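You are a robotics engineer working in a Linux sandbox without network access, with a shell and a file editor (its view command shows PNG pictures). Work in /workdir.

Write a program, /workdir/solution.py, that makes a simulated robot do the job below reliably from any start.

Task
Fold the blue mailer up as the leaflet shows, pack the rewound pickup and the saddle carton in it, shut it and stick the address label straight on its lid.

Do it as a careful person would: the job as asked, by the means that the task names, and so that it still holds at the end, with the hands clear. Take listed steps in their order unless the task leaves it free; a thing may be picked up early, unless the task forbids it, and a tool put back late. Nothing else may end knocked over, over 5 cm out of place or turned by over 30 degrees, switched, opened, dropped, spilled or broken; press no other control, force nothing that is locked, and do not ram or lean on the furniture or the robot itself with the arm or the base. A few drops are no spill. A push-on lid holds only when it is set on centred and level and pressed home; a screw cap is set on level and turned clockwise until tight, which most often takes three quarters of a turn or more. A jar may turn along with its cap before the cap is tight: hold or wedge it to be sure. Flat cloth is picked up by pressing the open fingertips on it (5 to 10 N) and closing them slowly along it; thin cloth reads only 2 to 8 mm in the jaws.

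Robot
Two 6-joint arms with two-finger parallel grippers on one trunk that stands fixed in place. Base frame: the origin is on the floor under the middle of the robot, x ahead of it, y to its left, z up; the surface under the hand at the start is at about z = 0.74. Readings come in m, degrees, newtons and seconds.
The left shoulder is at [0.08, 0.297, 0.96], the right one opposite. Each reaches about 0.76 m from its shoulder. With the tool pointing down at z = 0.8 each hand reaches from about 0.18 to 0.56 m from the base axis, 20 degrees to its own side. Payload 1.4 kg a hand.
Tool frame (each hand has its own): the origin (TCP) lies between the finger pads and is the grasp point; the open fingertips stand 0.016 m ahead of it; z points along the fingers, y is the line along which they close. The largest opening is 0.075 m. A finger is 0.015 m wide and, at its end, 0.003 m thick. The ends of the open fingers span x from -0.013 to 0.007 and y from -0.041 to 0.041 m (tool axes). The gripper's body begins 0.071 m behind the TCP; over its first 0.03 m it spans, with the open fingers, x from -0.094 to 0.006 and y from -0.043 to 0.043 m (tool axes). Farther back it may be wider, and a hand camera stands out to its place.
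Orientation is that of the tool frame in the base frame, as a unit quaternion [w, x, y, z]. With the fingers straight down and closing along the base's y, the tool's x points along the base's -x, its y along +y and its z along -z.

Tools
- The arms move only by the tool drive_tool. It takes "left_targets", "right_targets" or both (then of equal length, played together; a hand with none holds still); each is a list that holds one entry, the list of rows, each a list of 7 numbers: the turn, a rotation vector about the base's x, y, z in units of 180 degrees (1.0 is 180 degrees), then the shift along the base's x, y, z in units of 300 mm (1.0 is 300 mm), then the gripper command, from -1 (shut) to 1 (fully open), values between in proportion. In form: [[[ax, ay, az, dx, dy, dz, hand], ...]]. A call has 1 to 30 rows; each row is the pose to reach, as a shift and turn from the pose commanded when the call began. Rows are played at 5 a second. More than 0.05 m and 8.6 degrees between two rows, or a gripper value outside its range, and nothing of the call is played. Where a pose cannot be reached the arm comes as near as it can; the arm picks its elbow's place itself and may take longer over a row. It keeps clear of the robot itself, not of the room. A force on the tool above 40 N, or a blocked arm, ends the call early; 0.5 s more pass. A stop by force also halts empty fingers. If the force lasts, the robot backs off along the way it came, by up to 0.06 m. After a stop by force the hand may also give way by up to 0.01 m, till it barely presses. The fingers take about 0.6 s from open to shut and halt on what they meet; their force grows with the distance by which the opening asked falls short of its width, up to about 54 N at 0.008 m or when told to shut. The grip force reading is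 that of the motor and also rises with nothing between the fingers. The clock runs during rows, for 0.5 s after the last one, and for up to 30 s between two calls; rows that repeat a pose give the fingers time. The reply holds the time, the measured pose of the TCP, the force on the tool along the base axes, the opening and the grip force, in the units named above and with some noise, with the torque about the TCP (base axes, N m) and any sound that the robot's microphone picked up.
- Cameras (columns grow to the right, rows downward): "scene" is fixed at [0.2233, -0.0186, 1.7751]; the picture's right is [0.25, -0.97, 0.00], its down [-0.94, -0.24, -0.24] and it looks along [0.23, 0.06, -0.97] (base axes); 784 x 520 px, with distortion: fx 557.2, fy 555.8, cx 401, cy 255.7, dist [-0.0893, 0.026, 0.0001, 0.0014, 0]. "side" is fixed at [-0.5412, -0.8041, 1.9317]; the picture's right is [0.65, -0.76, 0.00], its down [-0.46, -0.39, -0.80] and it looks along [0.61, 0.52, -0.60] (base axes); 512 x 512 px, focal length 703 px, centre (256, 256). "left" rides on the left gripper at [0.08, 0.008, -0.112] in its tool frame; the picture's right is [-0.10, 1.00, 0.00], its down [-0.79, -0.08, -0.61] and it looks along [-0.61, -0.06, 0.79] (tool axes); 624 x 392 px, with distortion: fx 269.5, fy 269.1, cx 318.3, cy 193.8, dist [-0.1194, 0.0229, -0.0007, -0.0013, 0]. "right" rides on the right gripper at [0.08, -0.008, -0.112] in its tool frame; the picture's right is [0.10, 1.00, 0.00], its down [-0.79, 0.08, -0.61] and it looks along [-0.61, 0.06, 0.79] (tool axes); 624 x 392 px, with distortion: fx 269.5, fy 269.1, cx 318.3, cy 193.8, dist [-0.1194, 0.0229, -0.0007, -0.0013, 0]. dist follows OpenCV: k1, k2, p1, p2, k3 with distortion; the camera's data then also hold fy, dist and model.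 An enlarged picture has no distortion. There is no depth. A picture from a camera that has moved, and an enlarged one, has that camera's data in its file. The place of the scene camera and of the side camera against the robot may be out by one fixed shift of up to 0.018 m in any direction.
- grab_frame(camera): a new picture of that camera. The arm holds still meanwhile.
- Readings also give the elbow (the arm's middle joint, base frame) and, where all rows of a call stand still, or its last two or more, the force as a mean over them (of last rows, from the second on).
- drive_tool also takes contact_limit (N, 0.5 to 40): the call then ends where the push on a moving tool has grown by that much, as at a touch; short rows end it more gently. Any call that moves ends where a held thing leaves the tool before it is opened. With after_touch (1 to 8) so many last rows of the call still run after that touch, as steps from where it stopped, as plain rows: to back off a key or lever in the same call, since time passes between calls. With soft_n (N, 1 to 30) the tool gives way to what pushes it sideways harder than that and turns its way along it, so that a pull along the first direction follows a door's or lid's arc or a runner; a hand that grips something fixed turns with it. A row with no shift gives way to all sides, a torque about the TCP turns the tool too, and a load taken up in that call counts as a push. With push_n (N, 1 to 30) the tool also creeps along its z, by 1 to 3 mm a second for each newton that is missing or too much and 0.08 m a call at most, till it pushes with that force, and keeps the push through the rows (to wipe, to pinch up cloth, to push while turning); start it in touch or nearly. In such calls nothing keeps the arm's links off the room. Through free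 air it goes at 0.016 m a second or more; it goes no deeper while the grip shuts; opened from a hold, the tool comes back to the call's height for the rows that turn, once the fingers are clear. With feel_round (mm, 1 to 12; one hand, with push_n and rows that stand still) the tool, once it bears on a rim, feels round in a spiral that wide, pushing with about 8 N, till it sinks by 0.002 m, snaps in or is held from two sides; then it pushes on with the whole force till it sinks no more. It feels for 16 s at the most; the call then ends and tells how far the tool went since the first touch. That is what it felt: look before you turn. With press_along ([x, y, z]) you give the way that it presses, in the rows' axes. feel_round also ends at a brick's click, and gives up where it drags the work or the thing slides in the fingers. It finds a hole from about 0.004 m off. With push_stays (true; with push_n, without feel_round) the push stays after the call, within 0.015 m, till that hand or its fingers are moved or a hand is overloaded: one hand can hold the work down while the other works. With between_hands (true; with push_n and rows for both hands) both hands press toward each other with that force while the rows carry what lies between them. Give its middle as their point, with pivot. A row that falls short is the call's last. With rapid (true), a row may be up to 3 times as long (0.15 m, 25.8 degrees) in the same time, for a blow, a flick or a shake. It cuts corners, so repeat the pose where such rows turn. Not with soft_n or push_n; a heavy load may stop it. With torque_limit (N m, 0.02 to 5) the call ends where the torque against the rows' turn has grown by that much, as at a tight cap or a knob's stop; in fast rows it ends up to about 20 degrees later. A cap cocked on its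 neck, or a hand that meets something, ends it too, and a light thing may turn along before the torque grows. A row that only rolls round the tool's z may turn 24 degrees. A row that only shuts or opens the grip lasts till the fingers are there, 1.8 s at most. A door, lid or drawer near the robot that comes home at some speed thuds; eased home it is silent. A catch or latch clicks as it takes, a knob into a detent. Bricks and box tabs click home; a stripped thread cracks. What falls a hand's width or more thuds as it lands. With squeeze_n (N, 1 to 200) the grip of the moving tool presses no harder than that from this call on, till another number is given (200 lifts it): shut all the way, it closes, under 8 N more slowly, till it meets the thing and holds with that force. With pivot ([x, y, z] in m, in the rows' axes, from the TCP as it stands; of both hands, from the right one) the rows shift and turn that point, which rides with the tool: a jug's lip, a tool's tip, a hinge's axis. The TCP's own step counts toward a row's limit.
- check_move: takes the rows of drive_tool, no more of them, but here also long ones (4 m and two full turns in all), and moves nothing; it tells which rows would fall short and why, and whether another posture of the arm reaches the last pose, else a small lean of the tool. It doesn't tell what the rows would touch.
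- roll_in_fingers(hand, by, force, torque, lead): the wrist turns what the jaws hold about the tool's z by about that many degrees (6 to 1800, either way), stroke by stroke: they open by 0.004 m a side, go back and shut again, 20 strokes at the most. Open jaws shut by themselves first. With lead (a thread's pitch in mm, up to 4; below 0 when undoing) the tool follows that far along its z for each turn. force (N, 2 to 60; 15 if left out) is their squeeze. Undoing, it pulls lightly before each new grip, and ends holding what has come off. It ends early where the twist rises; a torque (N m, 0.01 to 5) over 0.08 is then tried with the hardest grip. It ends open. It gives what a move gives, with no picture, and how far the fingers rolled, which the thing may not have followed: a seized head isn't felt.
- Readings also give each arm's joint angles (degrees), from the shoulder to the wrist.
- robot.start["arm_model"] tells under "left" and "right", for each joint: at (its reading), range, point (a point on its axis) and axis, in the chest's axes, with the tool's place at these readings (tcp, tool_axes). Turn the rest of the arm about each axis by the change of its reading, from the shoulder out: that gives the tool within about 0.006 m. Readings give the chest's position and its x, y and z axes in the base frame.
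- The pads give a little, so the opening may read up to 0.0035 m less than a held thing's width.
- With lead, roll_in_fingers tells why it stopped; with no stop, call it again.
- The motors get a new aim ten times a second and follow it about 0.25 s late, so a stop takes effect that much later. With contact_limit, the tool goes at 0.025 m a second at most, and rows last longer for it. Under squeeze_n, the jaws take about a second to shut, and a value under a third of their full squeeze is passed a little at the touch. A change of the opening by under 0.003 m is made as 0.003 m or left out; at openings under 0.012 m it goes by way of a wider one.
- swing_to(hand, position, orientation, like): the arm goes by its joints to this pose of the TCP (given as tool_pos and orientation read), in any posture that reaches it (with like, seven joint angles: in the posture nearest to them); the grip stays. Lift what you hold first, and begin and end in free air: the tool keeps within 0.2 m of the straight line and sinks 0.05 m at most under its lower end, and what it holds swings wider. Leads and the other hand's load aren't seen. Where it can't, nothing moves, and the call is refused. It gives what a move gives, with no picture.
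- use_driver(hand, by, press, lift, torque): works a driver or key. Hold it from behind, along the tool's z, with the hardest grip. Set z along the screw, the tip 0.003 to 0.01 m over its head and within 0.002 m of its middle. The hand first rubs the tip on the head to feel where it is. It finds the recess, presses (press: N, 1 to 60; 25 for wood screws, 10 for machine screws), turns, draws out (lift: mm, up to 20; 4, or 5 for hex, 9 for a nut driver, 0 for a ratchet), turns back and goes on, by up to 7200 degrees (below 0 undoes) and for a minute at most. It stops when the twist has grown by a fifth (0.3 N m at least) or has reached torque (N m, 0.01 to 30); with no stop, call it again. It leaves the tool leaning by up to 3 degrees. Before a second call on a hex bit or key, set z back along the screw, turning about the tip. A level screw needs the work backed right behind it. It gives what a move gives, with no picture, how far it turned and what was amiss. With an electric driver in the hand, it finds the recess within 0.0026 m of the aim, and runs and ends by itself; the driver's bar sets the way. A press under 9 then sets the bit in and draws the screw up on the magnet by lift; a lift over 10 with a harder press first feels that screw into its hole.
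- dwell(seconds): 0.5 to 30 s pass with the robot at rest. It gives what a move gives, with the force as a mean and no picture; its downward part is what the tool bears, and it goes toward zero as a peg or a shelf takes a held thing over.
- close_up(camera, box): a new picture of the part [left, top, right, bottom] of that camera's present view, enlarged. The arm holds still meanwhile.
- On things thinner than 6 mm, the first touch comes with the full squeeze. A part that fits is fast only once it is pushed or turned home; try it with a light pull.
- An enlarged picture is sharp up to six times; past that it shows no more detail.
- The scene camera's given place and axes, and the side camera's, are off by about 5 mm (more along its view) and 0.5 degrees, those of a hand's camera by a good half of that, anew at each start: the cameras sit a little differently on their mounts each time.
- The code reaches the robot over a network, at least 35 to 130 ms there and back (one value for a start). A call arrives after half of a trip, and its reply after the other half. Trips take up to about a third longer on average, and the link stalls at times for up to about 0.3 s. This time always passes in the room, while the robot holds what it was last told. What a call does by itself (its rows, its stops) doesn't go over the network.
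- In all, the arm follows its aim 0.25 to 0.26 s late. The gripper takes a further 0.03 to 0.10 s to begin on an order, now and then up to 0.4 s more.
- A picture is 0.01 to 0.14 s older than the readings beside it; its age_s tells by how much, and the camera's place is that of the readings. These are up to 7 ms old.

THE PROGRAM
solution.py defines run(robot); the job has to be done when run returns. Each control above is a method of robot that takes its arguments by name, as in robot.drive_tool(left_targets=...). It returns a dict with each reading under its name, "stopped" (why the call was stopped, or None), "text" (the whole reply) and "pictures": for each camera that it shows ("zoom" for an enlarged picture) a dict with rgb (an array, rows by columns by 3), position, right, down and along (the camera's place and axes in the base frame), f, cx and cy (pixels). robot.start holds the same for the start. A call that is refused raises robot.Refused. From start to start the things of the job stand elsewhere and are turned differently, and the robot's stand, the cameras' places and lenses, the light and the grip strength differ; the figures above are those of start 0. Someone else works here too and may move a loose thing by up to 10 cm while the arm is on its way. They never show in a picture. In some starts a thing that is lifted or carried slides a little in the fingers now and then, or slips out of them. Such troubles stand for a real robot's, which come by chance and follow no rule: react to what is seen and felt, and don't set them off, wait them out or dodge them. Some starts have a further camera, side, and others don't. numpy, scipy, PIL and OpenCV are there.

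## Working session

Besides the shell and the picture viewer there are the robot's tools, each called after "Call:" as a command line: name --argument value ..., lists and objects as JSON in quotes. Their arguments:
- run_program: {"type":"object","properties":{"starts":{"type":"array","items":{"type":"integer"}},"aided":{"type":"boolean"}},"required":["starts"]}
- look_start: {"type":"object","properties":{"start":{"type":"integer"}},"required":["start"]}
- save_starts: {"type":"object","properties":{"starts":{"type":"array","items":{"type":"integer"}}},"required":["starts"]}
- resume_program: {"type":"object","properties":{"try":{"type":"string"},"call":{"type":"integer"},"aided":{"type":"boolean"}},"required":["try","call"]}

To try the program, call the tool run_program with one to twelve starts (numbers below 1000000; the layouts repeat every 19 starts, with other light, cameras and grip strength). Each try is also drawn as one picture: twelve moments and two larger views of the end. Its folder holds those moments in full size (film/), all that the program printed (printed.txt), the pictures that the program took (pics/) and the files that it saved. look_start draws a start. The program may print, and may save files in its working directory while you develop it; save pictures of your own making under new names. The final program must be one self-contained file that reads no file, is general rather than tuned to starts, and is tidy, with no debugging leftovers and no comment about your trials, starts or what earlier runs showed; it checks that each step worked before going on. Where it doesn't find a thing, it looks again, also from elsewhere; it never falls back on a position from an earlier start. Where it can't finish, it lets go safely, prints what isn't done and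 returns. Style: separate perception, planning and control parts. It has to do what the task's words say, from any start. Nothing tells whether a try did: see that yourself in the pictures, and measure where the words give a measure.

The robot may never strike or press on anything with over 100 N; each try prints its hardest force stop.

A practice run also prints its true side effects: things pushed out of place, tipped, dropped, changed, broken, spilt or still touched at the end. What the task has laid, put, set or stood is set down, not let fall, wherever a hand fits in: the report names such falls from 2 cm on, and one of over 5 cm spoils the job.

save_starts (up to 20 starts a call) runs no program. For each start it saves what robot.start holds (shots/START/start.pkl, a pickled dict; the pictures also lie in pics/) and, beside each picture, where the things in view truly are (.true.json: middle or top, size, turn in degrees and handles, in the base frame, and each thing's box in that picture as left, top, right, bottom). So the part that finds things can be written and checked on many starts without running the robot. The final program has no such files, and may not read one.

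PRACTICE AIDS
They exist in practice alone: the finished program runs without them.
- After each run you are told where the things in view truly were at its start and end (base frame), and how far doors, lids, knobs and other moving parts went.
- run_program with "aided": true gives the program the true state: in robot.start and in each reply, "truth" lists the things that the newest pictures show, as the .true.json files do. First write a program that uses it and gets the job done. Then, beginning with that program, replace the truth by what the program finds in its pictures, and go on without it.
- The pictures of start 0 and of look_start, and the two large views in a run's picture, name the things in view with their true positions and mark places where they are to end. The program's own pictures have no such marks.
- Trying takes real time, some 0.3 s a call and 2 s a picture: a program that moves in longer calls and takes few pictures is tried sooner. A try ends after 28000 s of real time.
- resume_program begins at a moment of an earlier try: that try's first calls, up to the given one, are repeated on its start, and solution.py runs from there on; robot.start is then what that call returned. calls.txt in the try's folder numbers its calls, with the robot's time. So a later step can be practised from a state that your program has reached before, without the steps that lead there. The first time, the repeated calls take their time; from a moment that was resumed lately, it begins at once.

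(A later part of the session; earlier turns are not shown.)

```bash
cd /workdir; cat src/40_perception.py src/45_tracking.py; cat dev/cal.py
```

```text
# ======================================================================================
# Perception: pictures, the flat blank, calibration
# ======================================================================================

WORK_AREA = np.array([400, -50, TABLE])


class View:
    """A picture with the camera that took it."""

    def __init__(self, picture):
        self.rgb = np.asarray(picture["rgb"])
        left, _, right = np.linalg.svd(np.c_[picture["right"], picture["down"], picture["along"]])
        self.given = pose(1000 * np.asarray(picture["position"]), left @ right)
        self.frame = self.given
        self.focal = np.array([picture["f"], picture.get("fy", picture["f"])], float)
        self.centre = np.array([picture["cx"], picture["cy"]], float) - 0.5
        self.dist = np.array(picture.get("dist", np.zeros(5)), float)
        self.size = np.array(self.rgb.shape[1::-1])
        self.hand = self.motor = None
        self.arms = np.zeros((0, 4))
        self.smooth = cv2.GaussianBlur(self.rgb.astype(np.float32), (0, 0), 0.8) + 6
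        self.blue = (self.smooth[..., 2] - self.smooth[..., 0]) / (self.smooth[..., 2] + self.smooth[..., 0])

    def colours(self):
        """Which pixels show each of the colours that matter, judged against the table's own colour."""
        rows, columns = np.nonzero(self.blue[::8, ::8] < -0.15)
        nearest = np.argsort(np.linalg.norm(self.on_level(8 * np.c_[columns, rows], TABLE) - WORK_AREA, axis=1))[:400]
        table = np.median(self.smooth[8 * rows[nearest], 8 * columns[nearest]], 0) if len(rows) > 9 else (140, 105, 68)
        red, green, blue = np.moveaxis(np.log(self.smooth / table), -1, 0)
        green, blue = green - red, blue - red
        colours = {"table": (np.abs(green) < 0.07) & (np.abs(blue) < 0.2) & (red > -0.65),
                   "blue": green > 0.5,
                   "white": (red > 0.05) & (blue > 0.4) & (green < 0.5),
                   "dark": (green < 0.5) & ((red < -0.75) | ((red < -0.3) & (blue > 0.35))),
                   "yellow": (green > 0.03) & (blue < -0.33)}
        colours |= {"print": colours["dark"] | colours["yellow"], "paper": (blue > 0.4) & ~colours["dark"]}
        free = ~hidden_by(self.arms, self.frame[:3, 3], self.rays(np.mgrid[:self.size[1]:4, :self.size[0]:4][::-1].reshape(2, -1).T), 2000)
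        free = cv2.resize(free.reshape(-(-self.size[1] // 4), -1).astype(np.float32), tuple(self.size))
        return {name: mask * free for name, mask in colours.items()}

    def project(self, points, frame=None):
        """Pixels of points in the room; those far outside the lens's field come out off the picture."""
        frame = self.frame if frame is None else frame
        local = (np.asarray(points, float) - frame[:3, 3]) @ frame[:3, :3]
        depth = np.maximum(local[..., 2], 1.0)
        x, y = local[..., 0] / depth, local[..., 1] / depth
        r2 = np.minimum(x * x + y * y, 3.2)
        k1, k2, p1, p2, k3 = self.dist
        radial = 1 + k1 * r2 + k2 * r2 ** 2 + k3 * r2 ** 3
        near = r2 < 3.2
        bent = np.stack([x * radial + near * (2 * p1 * x * y + p2 * (r2 + 2 * x * x)),
                         y * radial + near * (p1 * (r2 + 2 * y * y) + 2 * p2 * x * y)], -1)
        return bent * self.focal + self.centre

    def rays(self, pixels):
        if not len(pixels):
            return np.zeros((0, 3))
        matrix = np.array([[self.focal[0], 0, self.centre[0]], [0, self.focal[1], self.centre[1]], [0, 0, 1]])
        stop = (cv2.TERM_CRITERIA_COUNT, 20, 0)
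        flat = cv2.undistortPointsIter(np.asarray(pixels, float).reshape(-1, 1, 2), matrix, self.dist, None, None, stop)
        return unit(np.c_[flat[:, 0], np.ones(len(flat))] @ self.frame[:3, :3].T)

    def on_level(self, pixels, height):
        rays = self.rays(pixels)
        return self.frame[:3, 3] + rays * ((height - self.frame[2, 3]) / rays[:, 2:])

    def shows(self, points, margin=0):
        pixels = self.project(points)
        return ((pixels >= margin) & (pixels < self.size - margin)).all(-1)

    def top_view(self, image, plane, reach, step):
        """The image laid onto a plane: rows along its Y, columns along its X, from -reach to reach."""
        line = np.arange(-reach, reach + 0.1 * step, step)
        grid = np.stack([*np.meshgrid(line, line), np.zeros((len(line),) * 2)], -1)
        return sample(image, self.project(apply(plane, grid)))


def sample(image, pixels):
    pixels = np.clip(pixels, -9, 9999).astype(np.float32)
    return cv2.remap(image, pixels[..., 0], pixels[..., 1], cv2.INTER_LINEAR,
                     borderMode=cv2.BORDER_CONSTANT, borderValue=(np.nan,) * 4)


def hidden_by(spheres, eye, rays, depths):
    """Which rays pass through one of the spheres (x, y, z, radius) before they end."""
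    along = rays @ (spheres[:, :3] - eye).T
    beside = ((spheres[:, :3] - eye) ** 2).sum(1) - along ** 2
    return ((beside < (spheres[:, 3] + 0.012 * along) ** 2) & (along > 1.2 * spheres[:, 3]) & (along < np.reshape(depths, (-1, 1)) + spheres[:, 3])).any(1)


def outline_marks(step):
    """Points along the panels' edges: (panel, point in the flat blank, outward direction, is it a cut edge)."""
    marks = []
    flat = Mailer(np.eye(4))
    for name, panel in PANELS.items():
        for a, b in zip(panel.outline, np.roll(panel.outline, -1, 0)):
            length = np.linalg.norm(b - a)
            if length < 6:
                continue
            along = (b - a) / length
            outward = np.array([along[1], -along[0], 0])
            count = max(1, int((length - 4) / step))
            for s in 2 + (np.arange(count) + 0.5) * (length - 4) / count:
                point = np.array([*(a + along * s), CARD / 2])
                marks.append((name, point, outward, flat.distances(point[None] + 4 * outward)[0] > 2))
    return marks


BLANK_EDGE = np.array([(point, outward) for _, point, outward, cut in outline_marks(5) if cut])


def box_corners(size, middle=(0, 0, 0)):
    return np.array(list(itertools.product((-0.5, 0.5), repeat=3))) * size + middle


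FIGURES = {
    "blank": [("blue", np.c_[panel.outline, np.full(len(panel.outline), CARD)]) for panel in PANELS.values()],
    "pickup": [("dark", box_corners(SIZES["pickup"], (0, 0, 8)))],
    "carton": [("print", box_corners(SIZES["carton"], (0, 0, 8.5))), ("yellow", box_corners((60, 14, 0), (0, 0, 17)))],
    "feeder": [("dark", box_corners(SIZES["feeder"], (0, 0, 37.5))), ("white", box_corners(SIZES["label"], LABEL_ON_FEEDER))],
    "leaflet": [("paper", box_corners((430, 50, 0), (0, 25, 0)) @ turn(X, LEAFLET_SLOPE).T)],
}


def search_figure(view, name, near, reach, yaws, step=3.0):
    """The pose on the table at which a thing's colours best match a picture, and the share that matches."""
    figure, eye, near = FIGURES[name], view.frame[:3, 3], np.asarray(near)[:2]

    def shadow(points, yaw):
        rays = apply(flat_pose(*near, yaw, TABLE), points) - eye
        return (eye + rays * (TABLE - eye[2]) / rays[:, 2:])[:, :2] - near

    shadows = [[shadow(points, yaw) for _, points in figure] for yaw in yaws]
    half = int(max(np.abs(part).max() for parts in shadows for part in parts) / step + 14 / step) + 1
    reach = step * int(reach / step)
    names = sorted({colour for colour, _ in figure})
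    seen = {colour: np.nan_to_num(view.top_view(view.colours[colour], pose((*near, TABLE)), reach + half * step, step))
            for colour in names + ["table"]}
    evidence = [seen[colour] - seen["table"] for colour in names] + [seen["table"] - np.max([seen[c] for c in names], 0)]
    best = (-np.inf, None)
    for yaw, parts in zip(yaws, shadows):
        paint = np.zeros((2 * half + 1,) * 2, np.uint8)
        for (colour, _), part in zip(figure, parts):
            corners = np.round((part / step + half) * 16).astype(np.int32)
            cv2.fillConvexPoly(paint, cv2.convexHull(corners), names.index(colour) + 1, shift=4)
        paint[(cv2.dilate(paint, np.ones((2 * int(9 / step) + 1,) * 2)) > 0) & (paint == 0)] = len(evidence)
        scores = sum(cv2.matchTemplate(image, (paint == i + 1).astype(np.float32), cv2.TM_CCORR) for i, image in enumerate(evidence))
        _, score, _, (column, row) = cv2.minMaxLoc(scores / np.count_nonzero(paint))
        if score > best[0]:
            best = (score, flat_pose(near[0] + column * step - reach, near[1] + row * step - reach, yaw, TABLE))
    return best[1], best[0]


def find_figure(view, name, near, reach, yaws):
    """Search for a thing, then settle its pose finely; None if nothing in the picture is like it."""
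    frame, score = search_figure(view, name, near, reach, yaws)
    for reach, yaws, step in ((21, np.arange(-8, 9, 2), 1.5), (4, np.arange(-2, 2.1, 0.5), 0.7)):
        frame, score = search_figure(view, name, frame[:2, 3], reach, yaw_of(frame) + yaws, step)
    return frame if score > 0.4 else None


def table_edges(view):
    """How near to the robot (x) and how far to the left (y) the table is seen to reach."""
    line = np.arange(-600, 601, 2.5)
    top = np.nan_to_num(view.top_view(view.colours["table"] + view.colours["blue"], pose(WORK_AREA), 600, 2.5))
    along_y, along_x = top[:, np.abs(line) < 140].mean(1), top[np.abs(line) < 260].mean(0)
    return WORK_AREA[0] + line[np.argmax(along_x > 0.6)], WORK_AREA[1] + line[::-1][np.argmax(along_y[::-1] > 0.6)]


def edge_normals(view, points, outward, along, frame=None):
    """Pixels of edge points and the directions across the edge in the picture."""
    pixels = view.project(points, frame)
    tangent = unit(view.project(points + along, frame) - pixels + 1e-9)
    normals = np.stack([tangent[:, 1], -tangent[:, 0]], -1)
    flip = ((view.project(points + outward, frame) - pixels) * normals).sum(-1) < 0
    return pixels, np.where(flip[:, None], -normals, normals)


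def blank_edges(view, blank, frame, reach):
    """Where the flat blank's edges show in a picture: their points on the blank, pixels and normals."""
    local, outward = BLANK_EDGE[:, 0].copy(), BLANK_EDGE[:, 1] @ blank[:3, :3].T
    facing = ((frame[:3, 3] - apply(blank, local)) * outward).sum(-1) > 0
    local[:, 2] = np.where(facing, 0, CARD)
    pixels, normals = edge_normals(view, apply(blank, local), outward, np.cross(outward, Z), frame)
    steps = np.arange(-reach - 3, reach + 3.1, 0.5)
    blue = sample(view.blue, pixels[:, None] + normals[:, None] * steps[:, None])
    fall = np.where((blue[:, :-12] > 0.12) & (blue[:, 12:] < -0.12), blue[:, 4:-8] - blue[:, 8:-4], 0)
    window = np.clip(fall.argmax(1)[:, None] + np.arange(-3, 4), 0, fall.shape[1] - 1)
    weights = np.take_along_axis(fall, window, 1) ** 2 + 1e-9
    found = pixels + normals * ((steps[6:-6][window] * weights).sum(1) / weights.sum(1))[:, None]
    seen = fall.max(1) > 0.1
    return local[seen], found[seen], normals[seen]


def edge_errors(view, edges, blank, frame):
    local, found, normals = edges
    return ((view.project(apply(blank, local), frame) - found) * normals).sum(-1)


def fit_camera(view, blank, frame):
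    """Move a camera until the blank's outline matches its picture; gives the pose and the edges."""
    scale = np.array([20, 20, 20, 4, 4, 4.0])
    about_blank = pose(blank[:3, 3])
    x = np.zeros(6)

    def moved(x):
        return about_blank @ small_motion(x) @ inverse(about_blank) @ frame

    for reach in (24, 14, 8, 4, 3):
        edges = blank_edges(view, blank, moved(x), reach)
        x = least_squares(lambda x: np.r_[edge_errors(view, edges, blank, moved(x)), x / scale], x,
                          loss="soft_l1", f_scale=max(0.5, reach / 10), x_scale=scale).x
    good = np.abs(edge_errors(view, edges, blank, moved(x))) < 1.5
    return moved(x), tuple(part[good] for part in edges)


def read_blank(view, near, reach, yaws):
    """Find the flat blank in a picture: its pose as that camera has it, and its edges; or None."""
    rough, score = search_figure(view, "blank", near, reach, yaws)
    if score < 0.15:
        return None
    frame, edges = fit_camera(view, rough, view.frame)
    if len(edges[0]) < 45:
        return None
    seen = view.frame @ inverse(frame) @ rough
    return flat_pose(seen[0, 3], seen[1, 3], yaw_of(seen), TABLE), edges


def open_fingertips(view):
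    """The apexes of the open fingers in their hand's picture: (point in the hand's frame, pixel) of those seen."""
    found = []
    for side in (-1, 1):
        apex = np.array([5.6, side * 39.7, 0])
        top, inside = view.project([apex, (3, side * 43, -25)], view.mount)
        offsets = np.stack(np.meshgrid(np.arange(-20, 20, 0.25), np.arange(-20, 45, 0.25)), -1)
        patch = sample(view.smooth, top + offsets)
        column, row = np.clip(4 * (inside - top + 20), 6, (153, 253)).astype(int)
        finger = np.median(patch[row - 6:row + 6, column - 6:column + 6], (0, 1))
        behind = np.median(patch[:25], (0, 1)) - finger
        if np.linalg.norm(behind) < 40 or patch[:25].std((0, 1)).max() > 12:
            continue
        labels = cv2.connectedComponents(((patch - finger) @ behind < 0.5 * behind @ behind).astype(np.uint8))[1]
        rows, columns = np.nonzero(labels == labels[row, column])
        if labels[row, column] and rows.min() > 25:
            found.append((apex, top + np.array([columns[rows < rows.min() + 6].mean(), rows.min()]) / 4 - 20))
    return found


class Calibration:
    """What the readings and the cameras' data are off by, found from pictures of the flat blank."""

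    def __init__(self, arms):
        self.arms = arms
        self.mounts = {camera: np.zeros(6) for camera in (*HANDS, "scene")}
        self.sightings = []
        self.fingertips = {hand: [] for hand in HANDS}

    def camera_frame(self, view, zero_error=None, mount=None):
        if view.hand is None:
            mount = self.mounts["scene"] if mount is None else mount
            return view.given @ small_motion(mount)
        arm = self.arms[view.hand]
        zero_error = arm.zero_error if zero_error is None else zero_error
        mount = self.mounts[view.hand] if mount is None else mount
        return arm.forward(view.motor + zero_error + view.sag) @ view.mount @ small_motion(mount)

    def solve(self, blank):
        """Fit the joints' zero errors, the cameras' mounts and the blank's pose; gives that pose."""
        spread = np.r_[[1.5] * 12, ([2.5] * 3 + [0.3] * 3) * 2, [11] * 3, [0.5] * 3, 30, 30, 5]

        def unpack(x):
            zero = {"left": np.radians(x[:6]), "right": np.radians(x[6:12]), None: None}
            mounts = {"left": x[12:18], "right": x[18:24], None: x[24:30]}
            return zero, mounts, blank @ flat_pose(*x[30:], 0)

        def errors(x):
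            zero, mounts, frame = unpack(x)
            parts = [x / spread]
            for view, edges in self.sightings:
                camera = self.camera_frame(view, zero[view.hand], mounts[view.hand])
                parts.append(edge_errors(view, edges, frame, camera) * 3 / np.sqrt(len(edges[0])))
< truncated lines 284-389 >
...ve(information, weighted @ offsets - x / spread ** 2)
        mailer = Mailer(guess.frame @ small_motion(x), {name: guess.angles[name] + more for name, more in zip(NAMES, x[6:])})
    return Sight(mailer, Edges(view, mailer, spheres, 5), np.sqrt(np.diag(np.linalg.inv(information))), x / spread)


class Sight:
    """The mailer as fitted to a picture, with how well it fits and how sure each crease's angle is."""

    def __init__(self, mailer, edges, errors, surprise):
        self.mailer, self.doubts, self.place_doubt = mailer, dict(zip(NAMES, errors[6:])), errors[:2].max()
        self.score = edges.support(1.5) - np.minimum(surprise ** 2, 9).sum() / 2
        matched = edges.matches(1.5)[1][edges.stark] > 0.3
        self.good = matched.sum() > 30 and matched.mean() > 0.65

    def levelled(self, about):
        """The mailer laid level again, turned about a point."""
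        frame = self.mailer.frame
        axes = turn(Z, yaw_of(frame))
        return self.mailer.moved(pose(about - axes @ apply(inverse(frame), about), axes))


def scan_crease(view, mailer, spheres, name):
    """The angle of one crease that a picture supports best, wherever the crease is believed to be."""
    angles, marks = np.arange(0, 161, 4), MARK_MOVED_BY[:, NAMES.index(name)]
    support = [Edges(view, mailer.folded({name: angle}), spheres, 7, marks).support(2.5) for angle in angles]
    return angles[np.argmax(support - np.abs(angles - mailer.angles[name]) / 30)]


def see_mailer(view, mailer, spheres, doubts):
    """The best fit from several first guesses; creases that are much in doubt are searched all round."""
    def best(*sights):
        return max(sights, key=lambda sight: sight.score)

    sight = best(*(track_mailer(view, mailer, spheres, doubts, shift) for shift in (4, 10)))
    if not sight.good:
        sight = best(sight, *(track_mailer(view, mailer.moved(mailer.frame @ flat_pose(*step, 0)), spheres, doubts, 12)
                              for step in itertools.product((-22, 0, 22), (-22, 0, 22), (-7, 7))))
    for name in [name for name in CREASES if doubts[name] > 9]:
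        angle = scan_crease(view, sight.mailer, spheres, name)
        if abs(angle - sight.mailer.angles[name]) > 8:
            other = track_mailer(view, sight.mailer.folded({name: angle}), spheres, doubts, 4)
            sight = other if other.score > sight.score + 3 else sight
    return sight
CALIBRATION_POSES = [(0, 0, 0, 0, 170), (25, 30, 80, -30, 110), (-20, -30, 70, 30, 120), (30, -25, -20, 0, 100),
                     (-15, 30, -70, 20, 120), (20, 0, -100, -20, 130), (-25, 0, 20, 40, 90), (35, 10, 110, 0, 90)]
OTHER={'left':'right','right':'left'}
class Job:
    def __init__(s,robot):
        s.rig=Rig(Spy(robot)); s.room=Room(); s.mailer=Mailer(pose((300,0,TABLE))); s.pinned={}
    def go(s,hand,goal,opening):
        rig=s.rig; t=time.time()
        route=plan_route(rig.arms[hand],s.room,s.mailer,(rig.tip(hand),rig.opening(hand)),(goal,opening),rig.balls(OTHER[hand]))
        if time.time()-t>1.5: print('route',round(time.time()-t,1))
        return rig.follow(hand,route)
    def park(s,hand,opening=0): s.go(hand,natural_pose(s.rig.arms[hand],(300,-SIDE[hand]*430,1000)),opening)
    def calibrate(s):
        rig=s.rig; cal=rig.calibration
        for h in HANDS: s.park(h,75)
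        v=rig.look('scene'); blank,edges=read_blank(v,(330,0),240,np.arange(-150,-29,3))
        v=rig.look('scene',apply(blank,(0,60,0)),260); blank,edges=read_blank(v,blank[:2,3],9,[yaw_of(blank)]); cal.sightings.append((v,edges))
        s.mailer=Mailer(blank); s.scene0=rig.look('scene')
        for h in HANDS:
            arm=rig.arms[h]
            for pitch,side,roll,x,z in CALIBRATION_POSES:
                for k in np.arange(1,0,-0.1):
                    p=apply(blank,(x,30,z+40*(1-k))); p[0]=max(p[0],300+40*(1-k))
                    T=natural_pose(arm,p,k*pitch,k*side*SIDE[h],k*roll*SIDE[h]); q,slack=arm.solve(T); c=arm.balls(q[None],75)
                    if slack>4 and s.room.slack(c,s.mailer)[0]>8 and (c[0,:,2]-BALL_RADII).min()>TABLE+60: break
                else: print('skip'); continue
                s.go(h,T,75); v=rig.look(h)
                cal.fingertips[h]+=[(v,*f) for f in open_fingertips(v)]
                got=read_blank(v,blank[:2,3],45,yaw_of(blank)+np.arange(-8,9,2))
                if got is None: print('none'); continue
                cal.sightings.append((v,got[1]))
            s.park(h)
        t=time.time(); blank=cal.solve(blank); s.mailer=Mailer(blank); s.fix=blank@inverse(rig.robot.frame())
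        print('cal',[round(float(np.std(edge_errors(v,e,blank,cal.camera_frame(v)))),1) for v,e in cal.sightings])
        for h in HANDS:
            print(h,np.degrees(rig.arms[h].zero_error),cal.mounts[h]); cal.fingertips[h]=[]
        print(cal.mounts['scene'],blank[:2,3],yaw_of(blank),'truth',(inverse(blank)@rig.robot.frame())[:2,3],yaw_of(inverse(blank)@rig.robot.frame()))
    def truth_blocks(s):
        T=s.rig.robot.truth
        for n in ('rewound pickup','saddle carton'):
            t=T[n]; s.room.blocks[n]=Block(s.fix@flat_pose(*np.array(t['centre'][:2])*1000,t['yaw'],748),np.array(t['size'])*1000)
        t=T['address label']; s.room.blocks['feeder']=Block(s.fix@flat_pose(*np.array(t['centre'][:2])*1000,t['yaw'],777.5)@pose((0,30.7,0)),(120,142,75))
    def sync(s,cam='scene',name=None,move=True):
        v=s.rig.look('scene',s.mailer.point(0,20,40),230) if cam=='scene' else s.rig.look(cam)
        if name: save(v,name)
        spy=s.rig.robot; F=s.fix@spy.frame(); d=inverse(s.mailer.frame)@F
        if move and (np.linalg.norm(d[:2,3])>1.6 or abs(yaw_of(d))>1.1): s.mailer=s.mailer.moved(F); print('  moved',d[:2,3],round(yaw_of(d),1))
        s.mailer=s.mailer.folded({k:a for k,a in spy.angles().items() if k in spy.fresh})
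    def show(s,tag,hand,stop=None):
        rig=s.rig; spy=rig.robot; I=inverse(s.mailer.frame); T=I@rig.tip(hand); m=I@s.fix@spy.frame()
        e=I[:3,:3]@(rig.tip(hand)-stop.pose)[:3,3] if stop else ''
        print(f'[{spy.n}] {tag:8s}{hand[0]}{np.round(T[:3,3]).astype(int)} e{e} F{I[:3,:3]@rig.force(hand)} M{np.round(m[:2,3]).astype(int)}y{yaw_of(m):.0f}t{spy.truth["blue mailer"]["tilt"]}'.replace('  ',' ').replace('[ ','['),
              ' '.join(f'{SHORT[k]}={a:.0f}' for k,a in spy.angles().items() if k in spy.fresh and abs(a-s.mailer.angles[k])>1.5))
    def attitude(s,stops):
        I=inverse(s.mailer.frame); f=lambda v: f'{np.degrees(np.arctan2(v[1],v[0])):.0f}'
        o=[f'{np.degrees(np.arccos(-T[2,2])):.0f}@{f(-T[:3,2])}c{f(T[:3,0])}' for T in (I@x.pose for x in stops)]
        return ' '.join(x if i==0 or x!=o[i-1] else '.' for i,x in enumerate(o))
    def unpin(s,hand):
        if hand in s.pinned:
            p=s.pinned.pop(hand); s.rig.follow(hand,[Stop(p.pose,s.mailer,p.opening,speed=40),Stop(pose(15*Z)@p.pose,s.mailer,p.opening)])
    def prepare(s,hand,stops,pin):
        rig=s.rig; arm=rig.arms[hand]; o=OTHER[hand]; t=time.time(); s.unpin(hand)
        c=plan_stroke(arm,s.room,stops)
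        if not np.isfinite(c): why(arm,s.room,stops); raise Trouble('no stroke')
        swept=arm.balls(arm.solve(np.array([x.pose for x in stops]))[0],np.array([x.opening for x in stops]))
        pc=plan_pin(rig.arms[o],s.room,pin,[x.mailer for x in stops[2::2]],swept[::2]); assert np.isfinite(pc),'no pin'
        print(f'plan {time.time()-t:.1f}s cost {c:.1f}',s.attitude(stops),f'| pin {pc:.1f}',apply(inverse(s.mailer.frame),pin.pose[:3,3]),s.attitude([pin]))
        old=s.pinned.get(o)
        if old is None or np.abs(old.pose-pin.pose).max()>0.01:
            s.unpin(o)
            if gaps(rig.balls(hand),rig.arms[o].balls(rig.arms[o].solve(pin.pose)[0][None],pin.opening))[0]<25: s.park(hand)
            s.go(o,pose(15*Z)@pin.pose,pin.opening); rig.follow(o,[Stop(pin.pose,s.mailer,pin.opening,-Z,speed=30),pin]); s.pinned[o]=pin; s.show('pin',o,pin)
        s.go(hand,stops[0].pose,stops[0].opening)
    def best(s,hand,options):
        arm=s.rig.arms[hand]; got=[(plan_stroke(arm,s.room,st[0])+c,k,st) for k,c,st in options]
        print('options',' '.join(f'{k}:{c:.1f}' for c,k,_ in got if np.isfinite(c))); return min(got,key=lambda g:g[0])[2]
    def zoom(s,h,name,r=35): save(s.rig.look(h,s.rig.tip(h)[:3,3],r),name)
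    def play(s,hand,stops,tag='',every=1):
        for i in range(0,len(stops),every):
            part=stops[i:i+every]; s.rig.follow(hand,part); s.show(f'{tag}{i+len(part)-1}',hand,part[-1])
def resume(robot,path):
    job,spy=restore(robot,'/workdir/runs/'+path); job.rig.robot=spy; job.rig.reply=robot.start; return job

def why(arm,room,stops,others=None):
    for i,st in enumerate(stops):
        ok=np.flatnonzero(np.isfinite(st.cost)); q,js=arm.solve(st.poses[ok]); g=js>4; o=f'stop {i}: n {len(ok)} joints ok {g.sum()} (best {js.max(initial=-99):.0f})'
        if g.any():
            b=arm.balls(q[g],st.opening); sl=room.slack(b,st.mailer,st.touch,st.ignore,others); k=sl.argmax(); o+=f' room ok {(sl>-3).sum()} (best {sl.max():.1f})'
            if sl.max()<0:
                c=b[k]; parts={n:st.mailer.distances(c,[n])-BALL_RADII-(CLEAR_IN_TOUCH if n in st.touch else CLEAR) for n in PANELS if n not in st.ignore}
                parts|={n:B.distances(c)-BALL_RADII-CLEAR for n,B in (room.blocks|{'platform':PLATFORM}).items() if n not in st.ignore}
                parts['table']=c[:,2]-BALL_RADII-TABLE-(CLEAR_IN_TOUCH if 'table' in st.touch else CLEAR)
                o+=' '+' '.join(f'{n}:{v.min():.0f}(back {BALL_BACK[v.argmin()]:.0f})' for n,v in parts.items() if v.min()<0)
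            if (sl>-3).any(): continue
        print(o)
    for n in range(1,len(stops)+1):
        if not np.isfinite(plan_stroke(arm,room,stops[:n],others)): print('dies at',n-1); break
    I=inverse(stops[0].mailer.frame); f=lambda v: f'{np.degrees(np.arctan2(v[1],v[0])):.0f}'
    for k in (max(n-2,0),n-1):
        st=stops[k]; c=rate(arm,room,st,np.arange(len(st.cost)),others); o=np.argsort(c)[:8]
        print(k,np.isfinite(c).sum(),[f'{np.degrees(np.arccos(-T[2,2])):.0f}@{f(-T[:3,2])}c{f(T[:3,0])}:{x:.1f}' for T,x in zip(I@st.poses[o],c[o])])
def _choose(s,options,quiet=False,enough=-1):
    """options: (key, hand, extra cost, maker)"""
    got=[]; t=time.time()
    for k,h,c,make in options:
        parts=make(); got.append((plan_stroke(s.rig.arms[h],s.room,sum(parts,[]))+c,k,h,parts))
        if got[-1][0]<enough: break
    got.sort(key=lambda g:g[0])
    if not quiet: print(f'options {time.time()-t:.1f}s',' '.join(f'{h[0]}{k}:{c:.1f}'.replace(' ','') for c,k,h,_ in got[:5] if np.isfinite(c)))
    return got[0]
def _drag(s,goal):
    rig=s.rig
    for h in HANDS: s.unpin(h)
    st={}
    for h in HANDS:
        c,k,_,parts=s.choose([((x,y),h,abs(x-110)/40+abs(y)/40,lambda x=x,y=y:[drag_stroke(s.mailer,goal,(SIDE[h]*x,y),5)]) for x in (110,70) for y in (0,-30)],True); assert np.isfinite(c); st[h]=parts[0]
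    n=max(len(x) for x in st.values())
    for h in HANDS:
        while len(st[h])<n: st[h].insert(-2,st[h][-3])
    for h in HANDS: s.go(h,st[h][0].pose,0)
    rig.follow_together({h:x[1:-2] for h,x in st.items()})
    for h in HANDS: s.show('drag',h,st[h][-3])
    rig.follow_together({h:x[-2:] for h,x in st.items()}); s.mailer=s.mailer.moved(goal)
Job.choose=_choose; Job.drag=_drag
TIPS=((97,78),(105,88),(112,85))
def raise_options(m,wall,hands=HANDS):
    return [((top,t[0],sl,al,sg),h,(110-top)/6+(sl-42)/15+(t[0]-97)/10,lambda h=h,a=(top,t,sl,al,sg):raise_stroke(m,wall,h,*a)) for h in hands for top in (110,100,90) for t in TIPS[:2] for sl in (45,58) for al in (22,30,38) for sg in (1,-1)]
def regrip_options(m,wall,hands=HANDS):
    return [((t[0],ah,al,sg),h,ah/6+(t[0]-97)/10+m.angles[f'{h} {wall} ear']/20,lambda h=h,a=(143,t,ah,al,sg):regrip_stroke(m,wall,h,*a)) for h in hands for t in TIPS for ah in (0,8) for al in (38,45,52,60) for sg in (1,-1)]
def _pry(j,h,panel,edge,shares,spots,tag=''):
    rig=j.rig; pin=pin_stops(j.mailer,spots,24)
    c,k,h,(st,)=j.choose([((al,sg),h,abs(al)/10,lambda a=(al,sg):[pry_stroke(j.mailer,panel,edge,shares,42 if 'ear' in panel else 25,*a)]) for al in (0,20,-20) for sg in (1,-1)])
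    j.prepare(h,st,pin); j.sync(h); rig.follow(h,st[1:3]); j.play(h,st[3:-1],'pry',4); j.play(h,st[-1:]); j.sync(h); return pin
def _raise(j,wall,tag):
    rig=j.rig; c,k,h,_=j.choose(raise_options(j.mailer,wall)); assert np.isfinite(c); s=SIDE[h]; w=1 if wall=='back' else -1; ear=f'{h} {wall} ear'
    pin=j.pry(h,ear,(s*127.5,w*76),{ear:1},[(-s*x,w*y,abs(x-10)/30+abs(y-10)/30) for x in (10,35,50) for y in (-15,10)])
    c,k,h,(take,there,back)=j.choose(raise_options(j.mailer,wall,[h])); print(j.attitude(take+there+back))
    j.go(h,take[0].pose,take[0].opening); j.sync(h); j.play(h,take[1:],'take',5); print('opening',rig.opening(h)); j.unpin(OTHER[h]); j.mailer=take[-1].mailer; j.park(OTHER[h])
    j.play(h,there,'turn',2); j.sync('scene',tag+'1',move=False); rig.wait(15); j.play(h,back,'out',4); j.sync('scene',tag+'2')
def _over(j,wall,tag):
    rig=j.rig; c,k,h,(take,there,back)=j.choose(regrip_options(j.mailer,wall)); assert np.isfinite(c); print(j.attitude(take+there+back)); j.park(OTHER[h])
    j.go(h,take[0].pose,take[0].opening); j.sync(h); j.play(h,take[1:3],'take',2); j.zoom(h,tag+'0',50); j.play(h,take[3:],'grip'); print('opening',rig.opening(h))
    j.play(h,there,'turn',2); j.sync('scene',tag+'1',move=False); rig.wait(15); j.play(h,back,'out',4); j.sync('scene',tag+'2')
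Job.pry=_pry; Job.raise_=_raise; Job.over=_over
def reason(arm,room,st,others=None):
    ok=np.flatnonzero(np.isfinite(st.cost)); q,js=arm.solve(st.poses[ok]); g=js>4
    if not g.any():
        k=js.argmax(); d=np.degrees(np.minimum(q[k]-arm.limits[:,0],arm.limits[:,1]-q[k])); return f'j{d.argmin()}:{js[k]:.0f}'
    b=arm.balls(q[g],st.opening); sl=room.slack(b,st.mailer,st.touch,st.ignore,others); c=b[sl.argmax()]
    if sl.max()>-3: return 'turn'
    parts={SHORT.get(n,n):st.mailer.distances(c,[n])-BALL_RADII-(CLEAR_IN_TOUCH if n in st.touch else CLEAR) for n in PANELS if n not in st.ignore}
    parts|={n:B.distances(c)-BALL_RADII-(14 if n=='platform' else CLEAR) for n,B in (room.blocks|{'platform':PLATFORM}).items() if n not in st.ignore}
    parts['table']=c[:,2]-BALL_RADII-TABLE-(CLEAR_IN_TOUCH if 'table' in st.touch else CLEAR)
    n=min(parts,key=lambda n:parts[n].min()); return f'{n}:{parts[n].min():.0f}b{BALL_BACK[parts[n].argmin()]:.0f}'
def diagnose(j,options,n=8,others=None):
    got=[]
    for k,h,c,make in options:
        stops=sum(make(),[]); arm=j.rig.arms[h]
        bad=[i for i,st in enumerate(stops) if not np.isfinite(rate(arm,j.room,st,np.flatnonzero(np.isfinite(st.cost)),others)).any()]
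        got.append((len(bad)+c/10,h,k,bad,stops))
    for _,h,k,bad,stops in sorted(got,key=lambda g:g[0])[:n]:
        print(h[0],k,len(stops),' '.join(f'{i}={reason(j.rig.arms[h],j.room,stops[i],others)}' for i in bad[:7]) or f'{plan_stroke(j.rig.arms[h],j.room,stops,others):.1f}')
```

```bash
cd /workdir; ls runs/073* runs/073*/*; cat runs/073_start3/printed.txt | cut -c1-200
```

```text
runs/073_start3/calls.txt
runs/073_start3/ck_352.pkl
runs/073_start3/film.png
runs/073_start3/printed.txt
runs/073_start3/solution.py

runs/073_start3:
calls.txt
ck_352.pkl
film
film.png
pics
printed.txt
solution.py
views

runs/073_start3/film:
00_831s.png
01_831s.png
02_831s.png
03_880s.png
04_880s.png
05_880s.png
06_880s.png
07_880s.png
08_880s.png
09_892s.png
10_892s.png
11_892s.png

runs/073_start3/pics:
392_zoom.json
392_zoom.png
394_right.json
394_right.png
416_right.json
416_right.png
419_zoom.json
419_zoom.png

runs/073_start3/views:
331.pkl
352.pkl
355.pkl
way right shut_stroke[1,0,-1] 0s 0@90c180 6@-90c-180 22@-90c180 29@-90c180 22@-90c180 0@-180c180
[331] seen r d[-1,6,-2]y-0 front=91 back=90 tuck=91 lw=85 rw=94
[332] 1/4 r[0,40,182] e[0,-1,1] F[1,-4,0] o42.1 M[0,0]y0t0 
[333] 2/4 r[-1,42,161] e[-1,1,2] F[0,2,0] o42.1 M[0,0]y0t0 
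[334] 3/4 r[0,38,144] e[0,-3,1] F[0,-1,2] o36.0 M[0,0]y0t0 tuck=113/119
[335] 4/4 r[0,36,131] e[0,-5,2] F[1,0,4] o29.2 M[0,0]y0t0 tuck=133/139
[336] push 4.4N r[0,17,118] e[0,-6,-6] F[-1,3,4] o29.2 M[0,-2]y0t0 lid=10/14
[337] push 4.0N r[0,7,113] e[0,-2,-3] F[0,7,2] o29.5 M[0,-3]y0t0 lid=19/28 tuck=140/136
[338] push 2.7N r[-1,-1,107] e[-1,3,3] F[0,4,4] o29.2 M[0,-3]y0t0 lid=28/42 tuck=141/135
[339] push 3.0N r[-1,-2,106] e[-1,2,2] F[1,3,4] o29.5 M[0,-3]y0t0 lid=28/42 tuck=141/135
[340] push 2.5N r[-1,-10,94] e[-1,3,3] F[1,2,4] o29.5 M[0,-3]y0t0 lid=41/56 tuck=142/133
[341] push 2.9N r[-1,-13,91] e[-1,0,1] F[1,0,4] o29.9 M[-1,-4]y-1t0 lid=43/56 tuck=142/133
[342] push 3.0N r[-1,-19,80] e[-1,1,3] F[1,-1,6] o31.0 M[-1,-4]y-1t0 lid=55/68 tuck=140/128
[343] push 3.3N r[-1,-21,78] e[-1,-1,1] F[1,0,2] o31.0 M[-1,-4]y-1t0 lid=57/68 tuck=140/128
[344] push 3.4N r[0,-26,77] e[0,1,0] F[0,-3,3] o36.4 M[-1,-4]y-1t0 lid=60/70 tuck=129/105
[345] push 3.4N r[-1,-36,78] e[-1,2,0] F[0,-1,1] o51.1 M[-2,-9]y0t0 lid=61/73 tuck=105/88
[346] push 3.5N r[-2,-42,75] e[-2,7,2] F[0,2,2] o60.5 M[-2,-9]y0t0 lid=67/81 tuck=104/88
[347] push 4.4N r[-1,-43,72] e[-1,6,-1] F[0,-1,4] o60.1 M[-2,-9]y0t0 lid=71/81 tuck=103/88
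[348] push 6.4N r[0,-44,58] e[0,7,-1] F[-1,2,3] o60.1 M[-2,-9]y0t0 lid=88/92 tuck=92/90
[350] 1/2 r[-2,-47,60] e[-2,4,-1] F[0,0,-1] o60.1 M[-2,-9]y0t0 lid=86/90
[351] 2/2 r[-1,-52,83] e[-1,0,-3] F[0,0,-1] o60.1 M[-2,-9]y0t0 lid=76/90 tuck=100/90
[352] seen r d[-2,-12,3]y0 front=90 back=93 lid=95!76 tuck=90?12!100 lw=88 rw=94
CK 352 352
[354] up r[0,-41,167] e[] F[0,-1,-1] o60.1 M[0,0]y-0t0 
[355] seen s d[1,-4,0]y-0 front=89 back=93 lid=77 tuck=101?11 lw=88 rw=94
```

```bash
cd /workdir; sed -n 280,330p src/40_perception.py; sed -n 1,112p src/45_tracking.py
```

```text
            parts = [x / spread]
            for view, edges in self.sightings:
                camera = self.camera_frame(view, zero[view.hand], mounts[view.hand])
                parts.append(edge_errors(view, edges, frame, camera) * 3 / np.sqrt(len(edges[0])))
            for hand in HANDS:
                for view, point, pixel in self.fingertips[hand]:
                    camera = view.mount @ small_motion(mounts[hand])
                    parts.append(view.project(point, camera) - pixel)
            return np.concatenate(parts)

        zero, mounts, frame = unpack(least_squares(errors, np.zeros(33), x_scale=spread, loss="soft_l1", max_nfev=20).x)
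        for hand in HANDS:
            self.arms[hand].zero_error, self.mounts[hand] = zero[hand], mounts[hand]
        self.mounts["scene"] = mounts[None]
        return frame




# ======================================================================================
# Perception: the mailer as it is being folded
# ======================================================================================

NAMES = list(PANELS)
MARK_PANEL, MARK_POINT, MARK_OUTWARD, MARK_CUT = (np.array(column) for column in zip(
    *((NAMES.index(name), *rest) for name, *rest in outline_marks(4))))
MARK_FLUTED = MARK_CUT & (np.abs(MARK_OUTWARD[:, 1]) > 0.5)


def carries(crease, name):
    """Whether a panel moves when a crease is bent."""
    return name is not None and (name == crease or carries(crease, PANELS[name].parent))


MARK_MOVED_BY = np.array([[carries(crease, name) for crease in NAMES] for name in NAMES])[MARK_PANEL]


def card_depths(mailer, eye, rays):
    """How far each ray from an eye goes before it meets the card."""
    depths = np.full(len(rays), np.inf)
    for name, frame in mailer.panel_frames().items():
        start, ways = apply(inverse(frame), eye), rays @ frame[:3, :3]
        far = (CARD / 2 - start[2]) / (ways[:, 2] + 1e-9)
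        inside = ((start[:2] + far[:, None] * ways[:, :2]) @ PANELS[name].normals.T < PANELS[name].limits).all(1)
        depths = np.where(inside & (far > 0), np.minimum(depths, far), depths)
    return depths


class Edges:
    """The mailer's edges that a camera should see, and the evidence for each to either side of it in the picture."""

    def __init__(self, view, mailer, spheres, reach, chosen=True):
        eye, marks = view.frame[:3, 3], np.flatnonzero(chosen & np.ones(len(MARK_CUT), bool))
        frames = np.array(list(mailer.panel_frames().values()))[MARK_PANEL[marks]]
        middle = (frames[:, :3, :3] @ MARK_POINT[marks, :, None])[..., 0] + frames[:, :3, 3]
        outward, up = (frames[:, :3, :3] @ MARK_OUTWARD[marks, :, None])[..., 0], frames[:, :3, 2]
        facing = np.sign(((eye - middle) * up).sum(1))[:, None] * up
        rim = (unit(eye - middle) * outward).sum(1)
        points = middle + facing * np.where(MARK_CUT[marks] & ~MARK_FLUTED[marks] & (rim > 0), -CARD / 2, CARD / 2)[:, None]
        pixels, normals = edge_normals(view, points, outward - 0.02 * facing, np.cross(outward, up))
        depths, rays = np.linalg.norm(points - eye, axis=1), unit(points - eye)
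        seen = view.shows(points, 4) & (rays @ view.frame[:3, 2] > 0.45) & (card_depths(mailer, eye, rays) > depths - 6)
        seen &= (np.abs((rays * up).sum(1)) > 0.06) & ~hidden_by(spheres, eye, rays, depths)
        bare = np.isinf(card_depths(mailer, eye, view.rays(pixels + 3 * normals)))
        stark = bare | (MARK_FLUTED[marks] & (rim * CARD * view.focal[0] / depths > 2))
        neighbours = np.array([mailer.angles[name] for name in NAMES])[MARK_PANEL[marks]]
        on_own_crease = (MARK_OUTWARD[marks] * np.array([PANELS[name].outward for name in NAMES])[MARK_PANEL[marks]]).sum(1) < -0.9
        seen &= stark | MARK_CUT[marks] | (on_own_crease & (neighbours > 20))
        self.marks, self.points, self.pixels, self.normals, self.stark = (a[seen] for a in (marks, points, pixels, normals, stark))
        self.offsets = np.arange(-int(reach), int(reach) + 0.1, 0.5)
        self.evidence = np.zeros((len(self.marks), len(self.offsets)))
        if len(self.marks):
            places = self.pixels[:, None] + self.normals[:, None] * np.arange(-int(reach) - 1.5, int(reach) + 1.6, 0.5)[:, None]
            blue, shade = sample(view.blue, places), np.log(sample(view.smooth, places)[..., 2])
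            (inside, outside), step = (blue[:, :-6], blue[:, 6:]), np.abs(shade[:, :-6] - shade[:, 6:])
            self.evidence = np.nan_to_num((inside > 0.12) * np.where(
                self.stark[:, None], np.clip((inside - outside) / 0.4 - 0.15, 0, 1.5) * (outside < 0.25),
                np.clip(step / 0.25 - 0.2, 0, 0.6) * (outside > 0.12))) ** 2

    def matches(self, width):
        """For each edge point, the likeliest offset of its picture within a width, and the trust in that."""
        weights = self.evidence * np.exp(-0.5 * (self.offsets / width) ** 2)
        total = weights.sum(1)
        return weights @ self.offsets / (total + 1e-9), total / (total + 0.7)

    def support(self, width):
        """How much speaks for these edges, less what their absence speaks against them."""
        return (self.matches(width)[1] - np.where(self.stark, 0.35, 0.1)).sum()


def track_mailer(view, mailer, spheres, doubts, shift):
    """Fit the mailer's pose, as this camera has it, and its creases to a picture.

    The doubts tell by how many degrees each crease may be off, the shift by how far the whole may be."""
    spread = np.r_[shift, shift, 3, 1, 1, shift / 3, [doubts[name] for name in NAMES]]
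    distance = np.linalg.norm(mailer.point(0, 0, 20) - view.frame[:3, 3])
    guess, x = mailer, np.zeros(len(spread))
    for width in np.geomspace(max(1.2 * shift * view.focal[0] / distance, 3), 1.5, 14):
        edges = Edges(view, mailer, spheres, 2.5 * width + 1)
        offsets, trust = edges.matches(width)
        slopes = np.stack([((view.project(edges.points + way) - edges.pixels) * edges.normals).sum(1) for way in np.eye(3)], 1)
        frames = [guess.frame] * 3 + list(mailer.panel_frames().values())
        hinges = [(np.zeros(3), way) for way in np.eye(3)] + [(panel.hinge, panel.axis) for panel in PANELS.values()]
        turns = np.stack([(np.cross(frame[:3, :3] @ axis, edges.points - apply(frame, hinge)) * slopes).sum(1)
                          for frame, (hinge, axis) in zip(frames, hinges)], 1)
        turns[:, 3:] *= MARK_MOVED_BY[edges.marks]
        jacobian = np.c_[slopes @ guess.frame[:3, :3], np.radians(turns)]
        weighted = jacobian.T * trust / (2 + width) ** 2
        information = weighted @ jacobian + np.diag(spread ** -2.0)
        x += np.linalg.solve(information, weighted @ offsets - x / spread ** 2)
        mailer = Mailer(guess.frame @ small_motion(x), {name: guess.angles[name] + more for name, more in zip(NAMES, x[6:])})
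    return Sight(mailer, Edges(view, mailer, spheres, 5), np.sqrt(np.diag(np.linalg.inv(information))), x / spread)


class Sight:
    """The mailer as fitted to a picture, with how well it fits and how sure each crease's angle is."""

    def __init__(self, mailer, edges, errors, surprise):
        self.mailer, self.doubts, self.place_doubt = mailer, dict(zip(NAMES, errors[6:])), errors[:2].max()
        self.score = edges.support(1.5) - np.minimum(surprise ** 2, 9).sum() / 2
        matched = edges.matches(1.5)[1][edges.stark] > 0.3
        self.good = matched.sum() > 30 and matched.mean() > 0.65

    def levelled(self, about):
        """The mailer laid level again, turned about a point."""
        frame = self.mailer.frame
        axes = turn(Z, yaw_of(frame))
        return self.mailer.moved(pose(about - axes @ apply(inverse(frame), about), axes))
```

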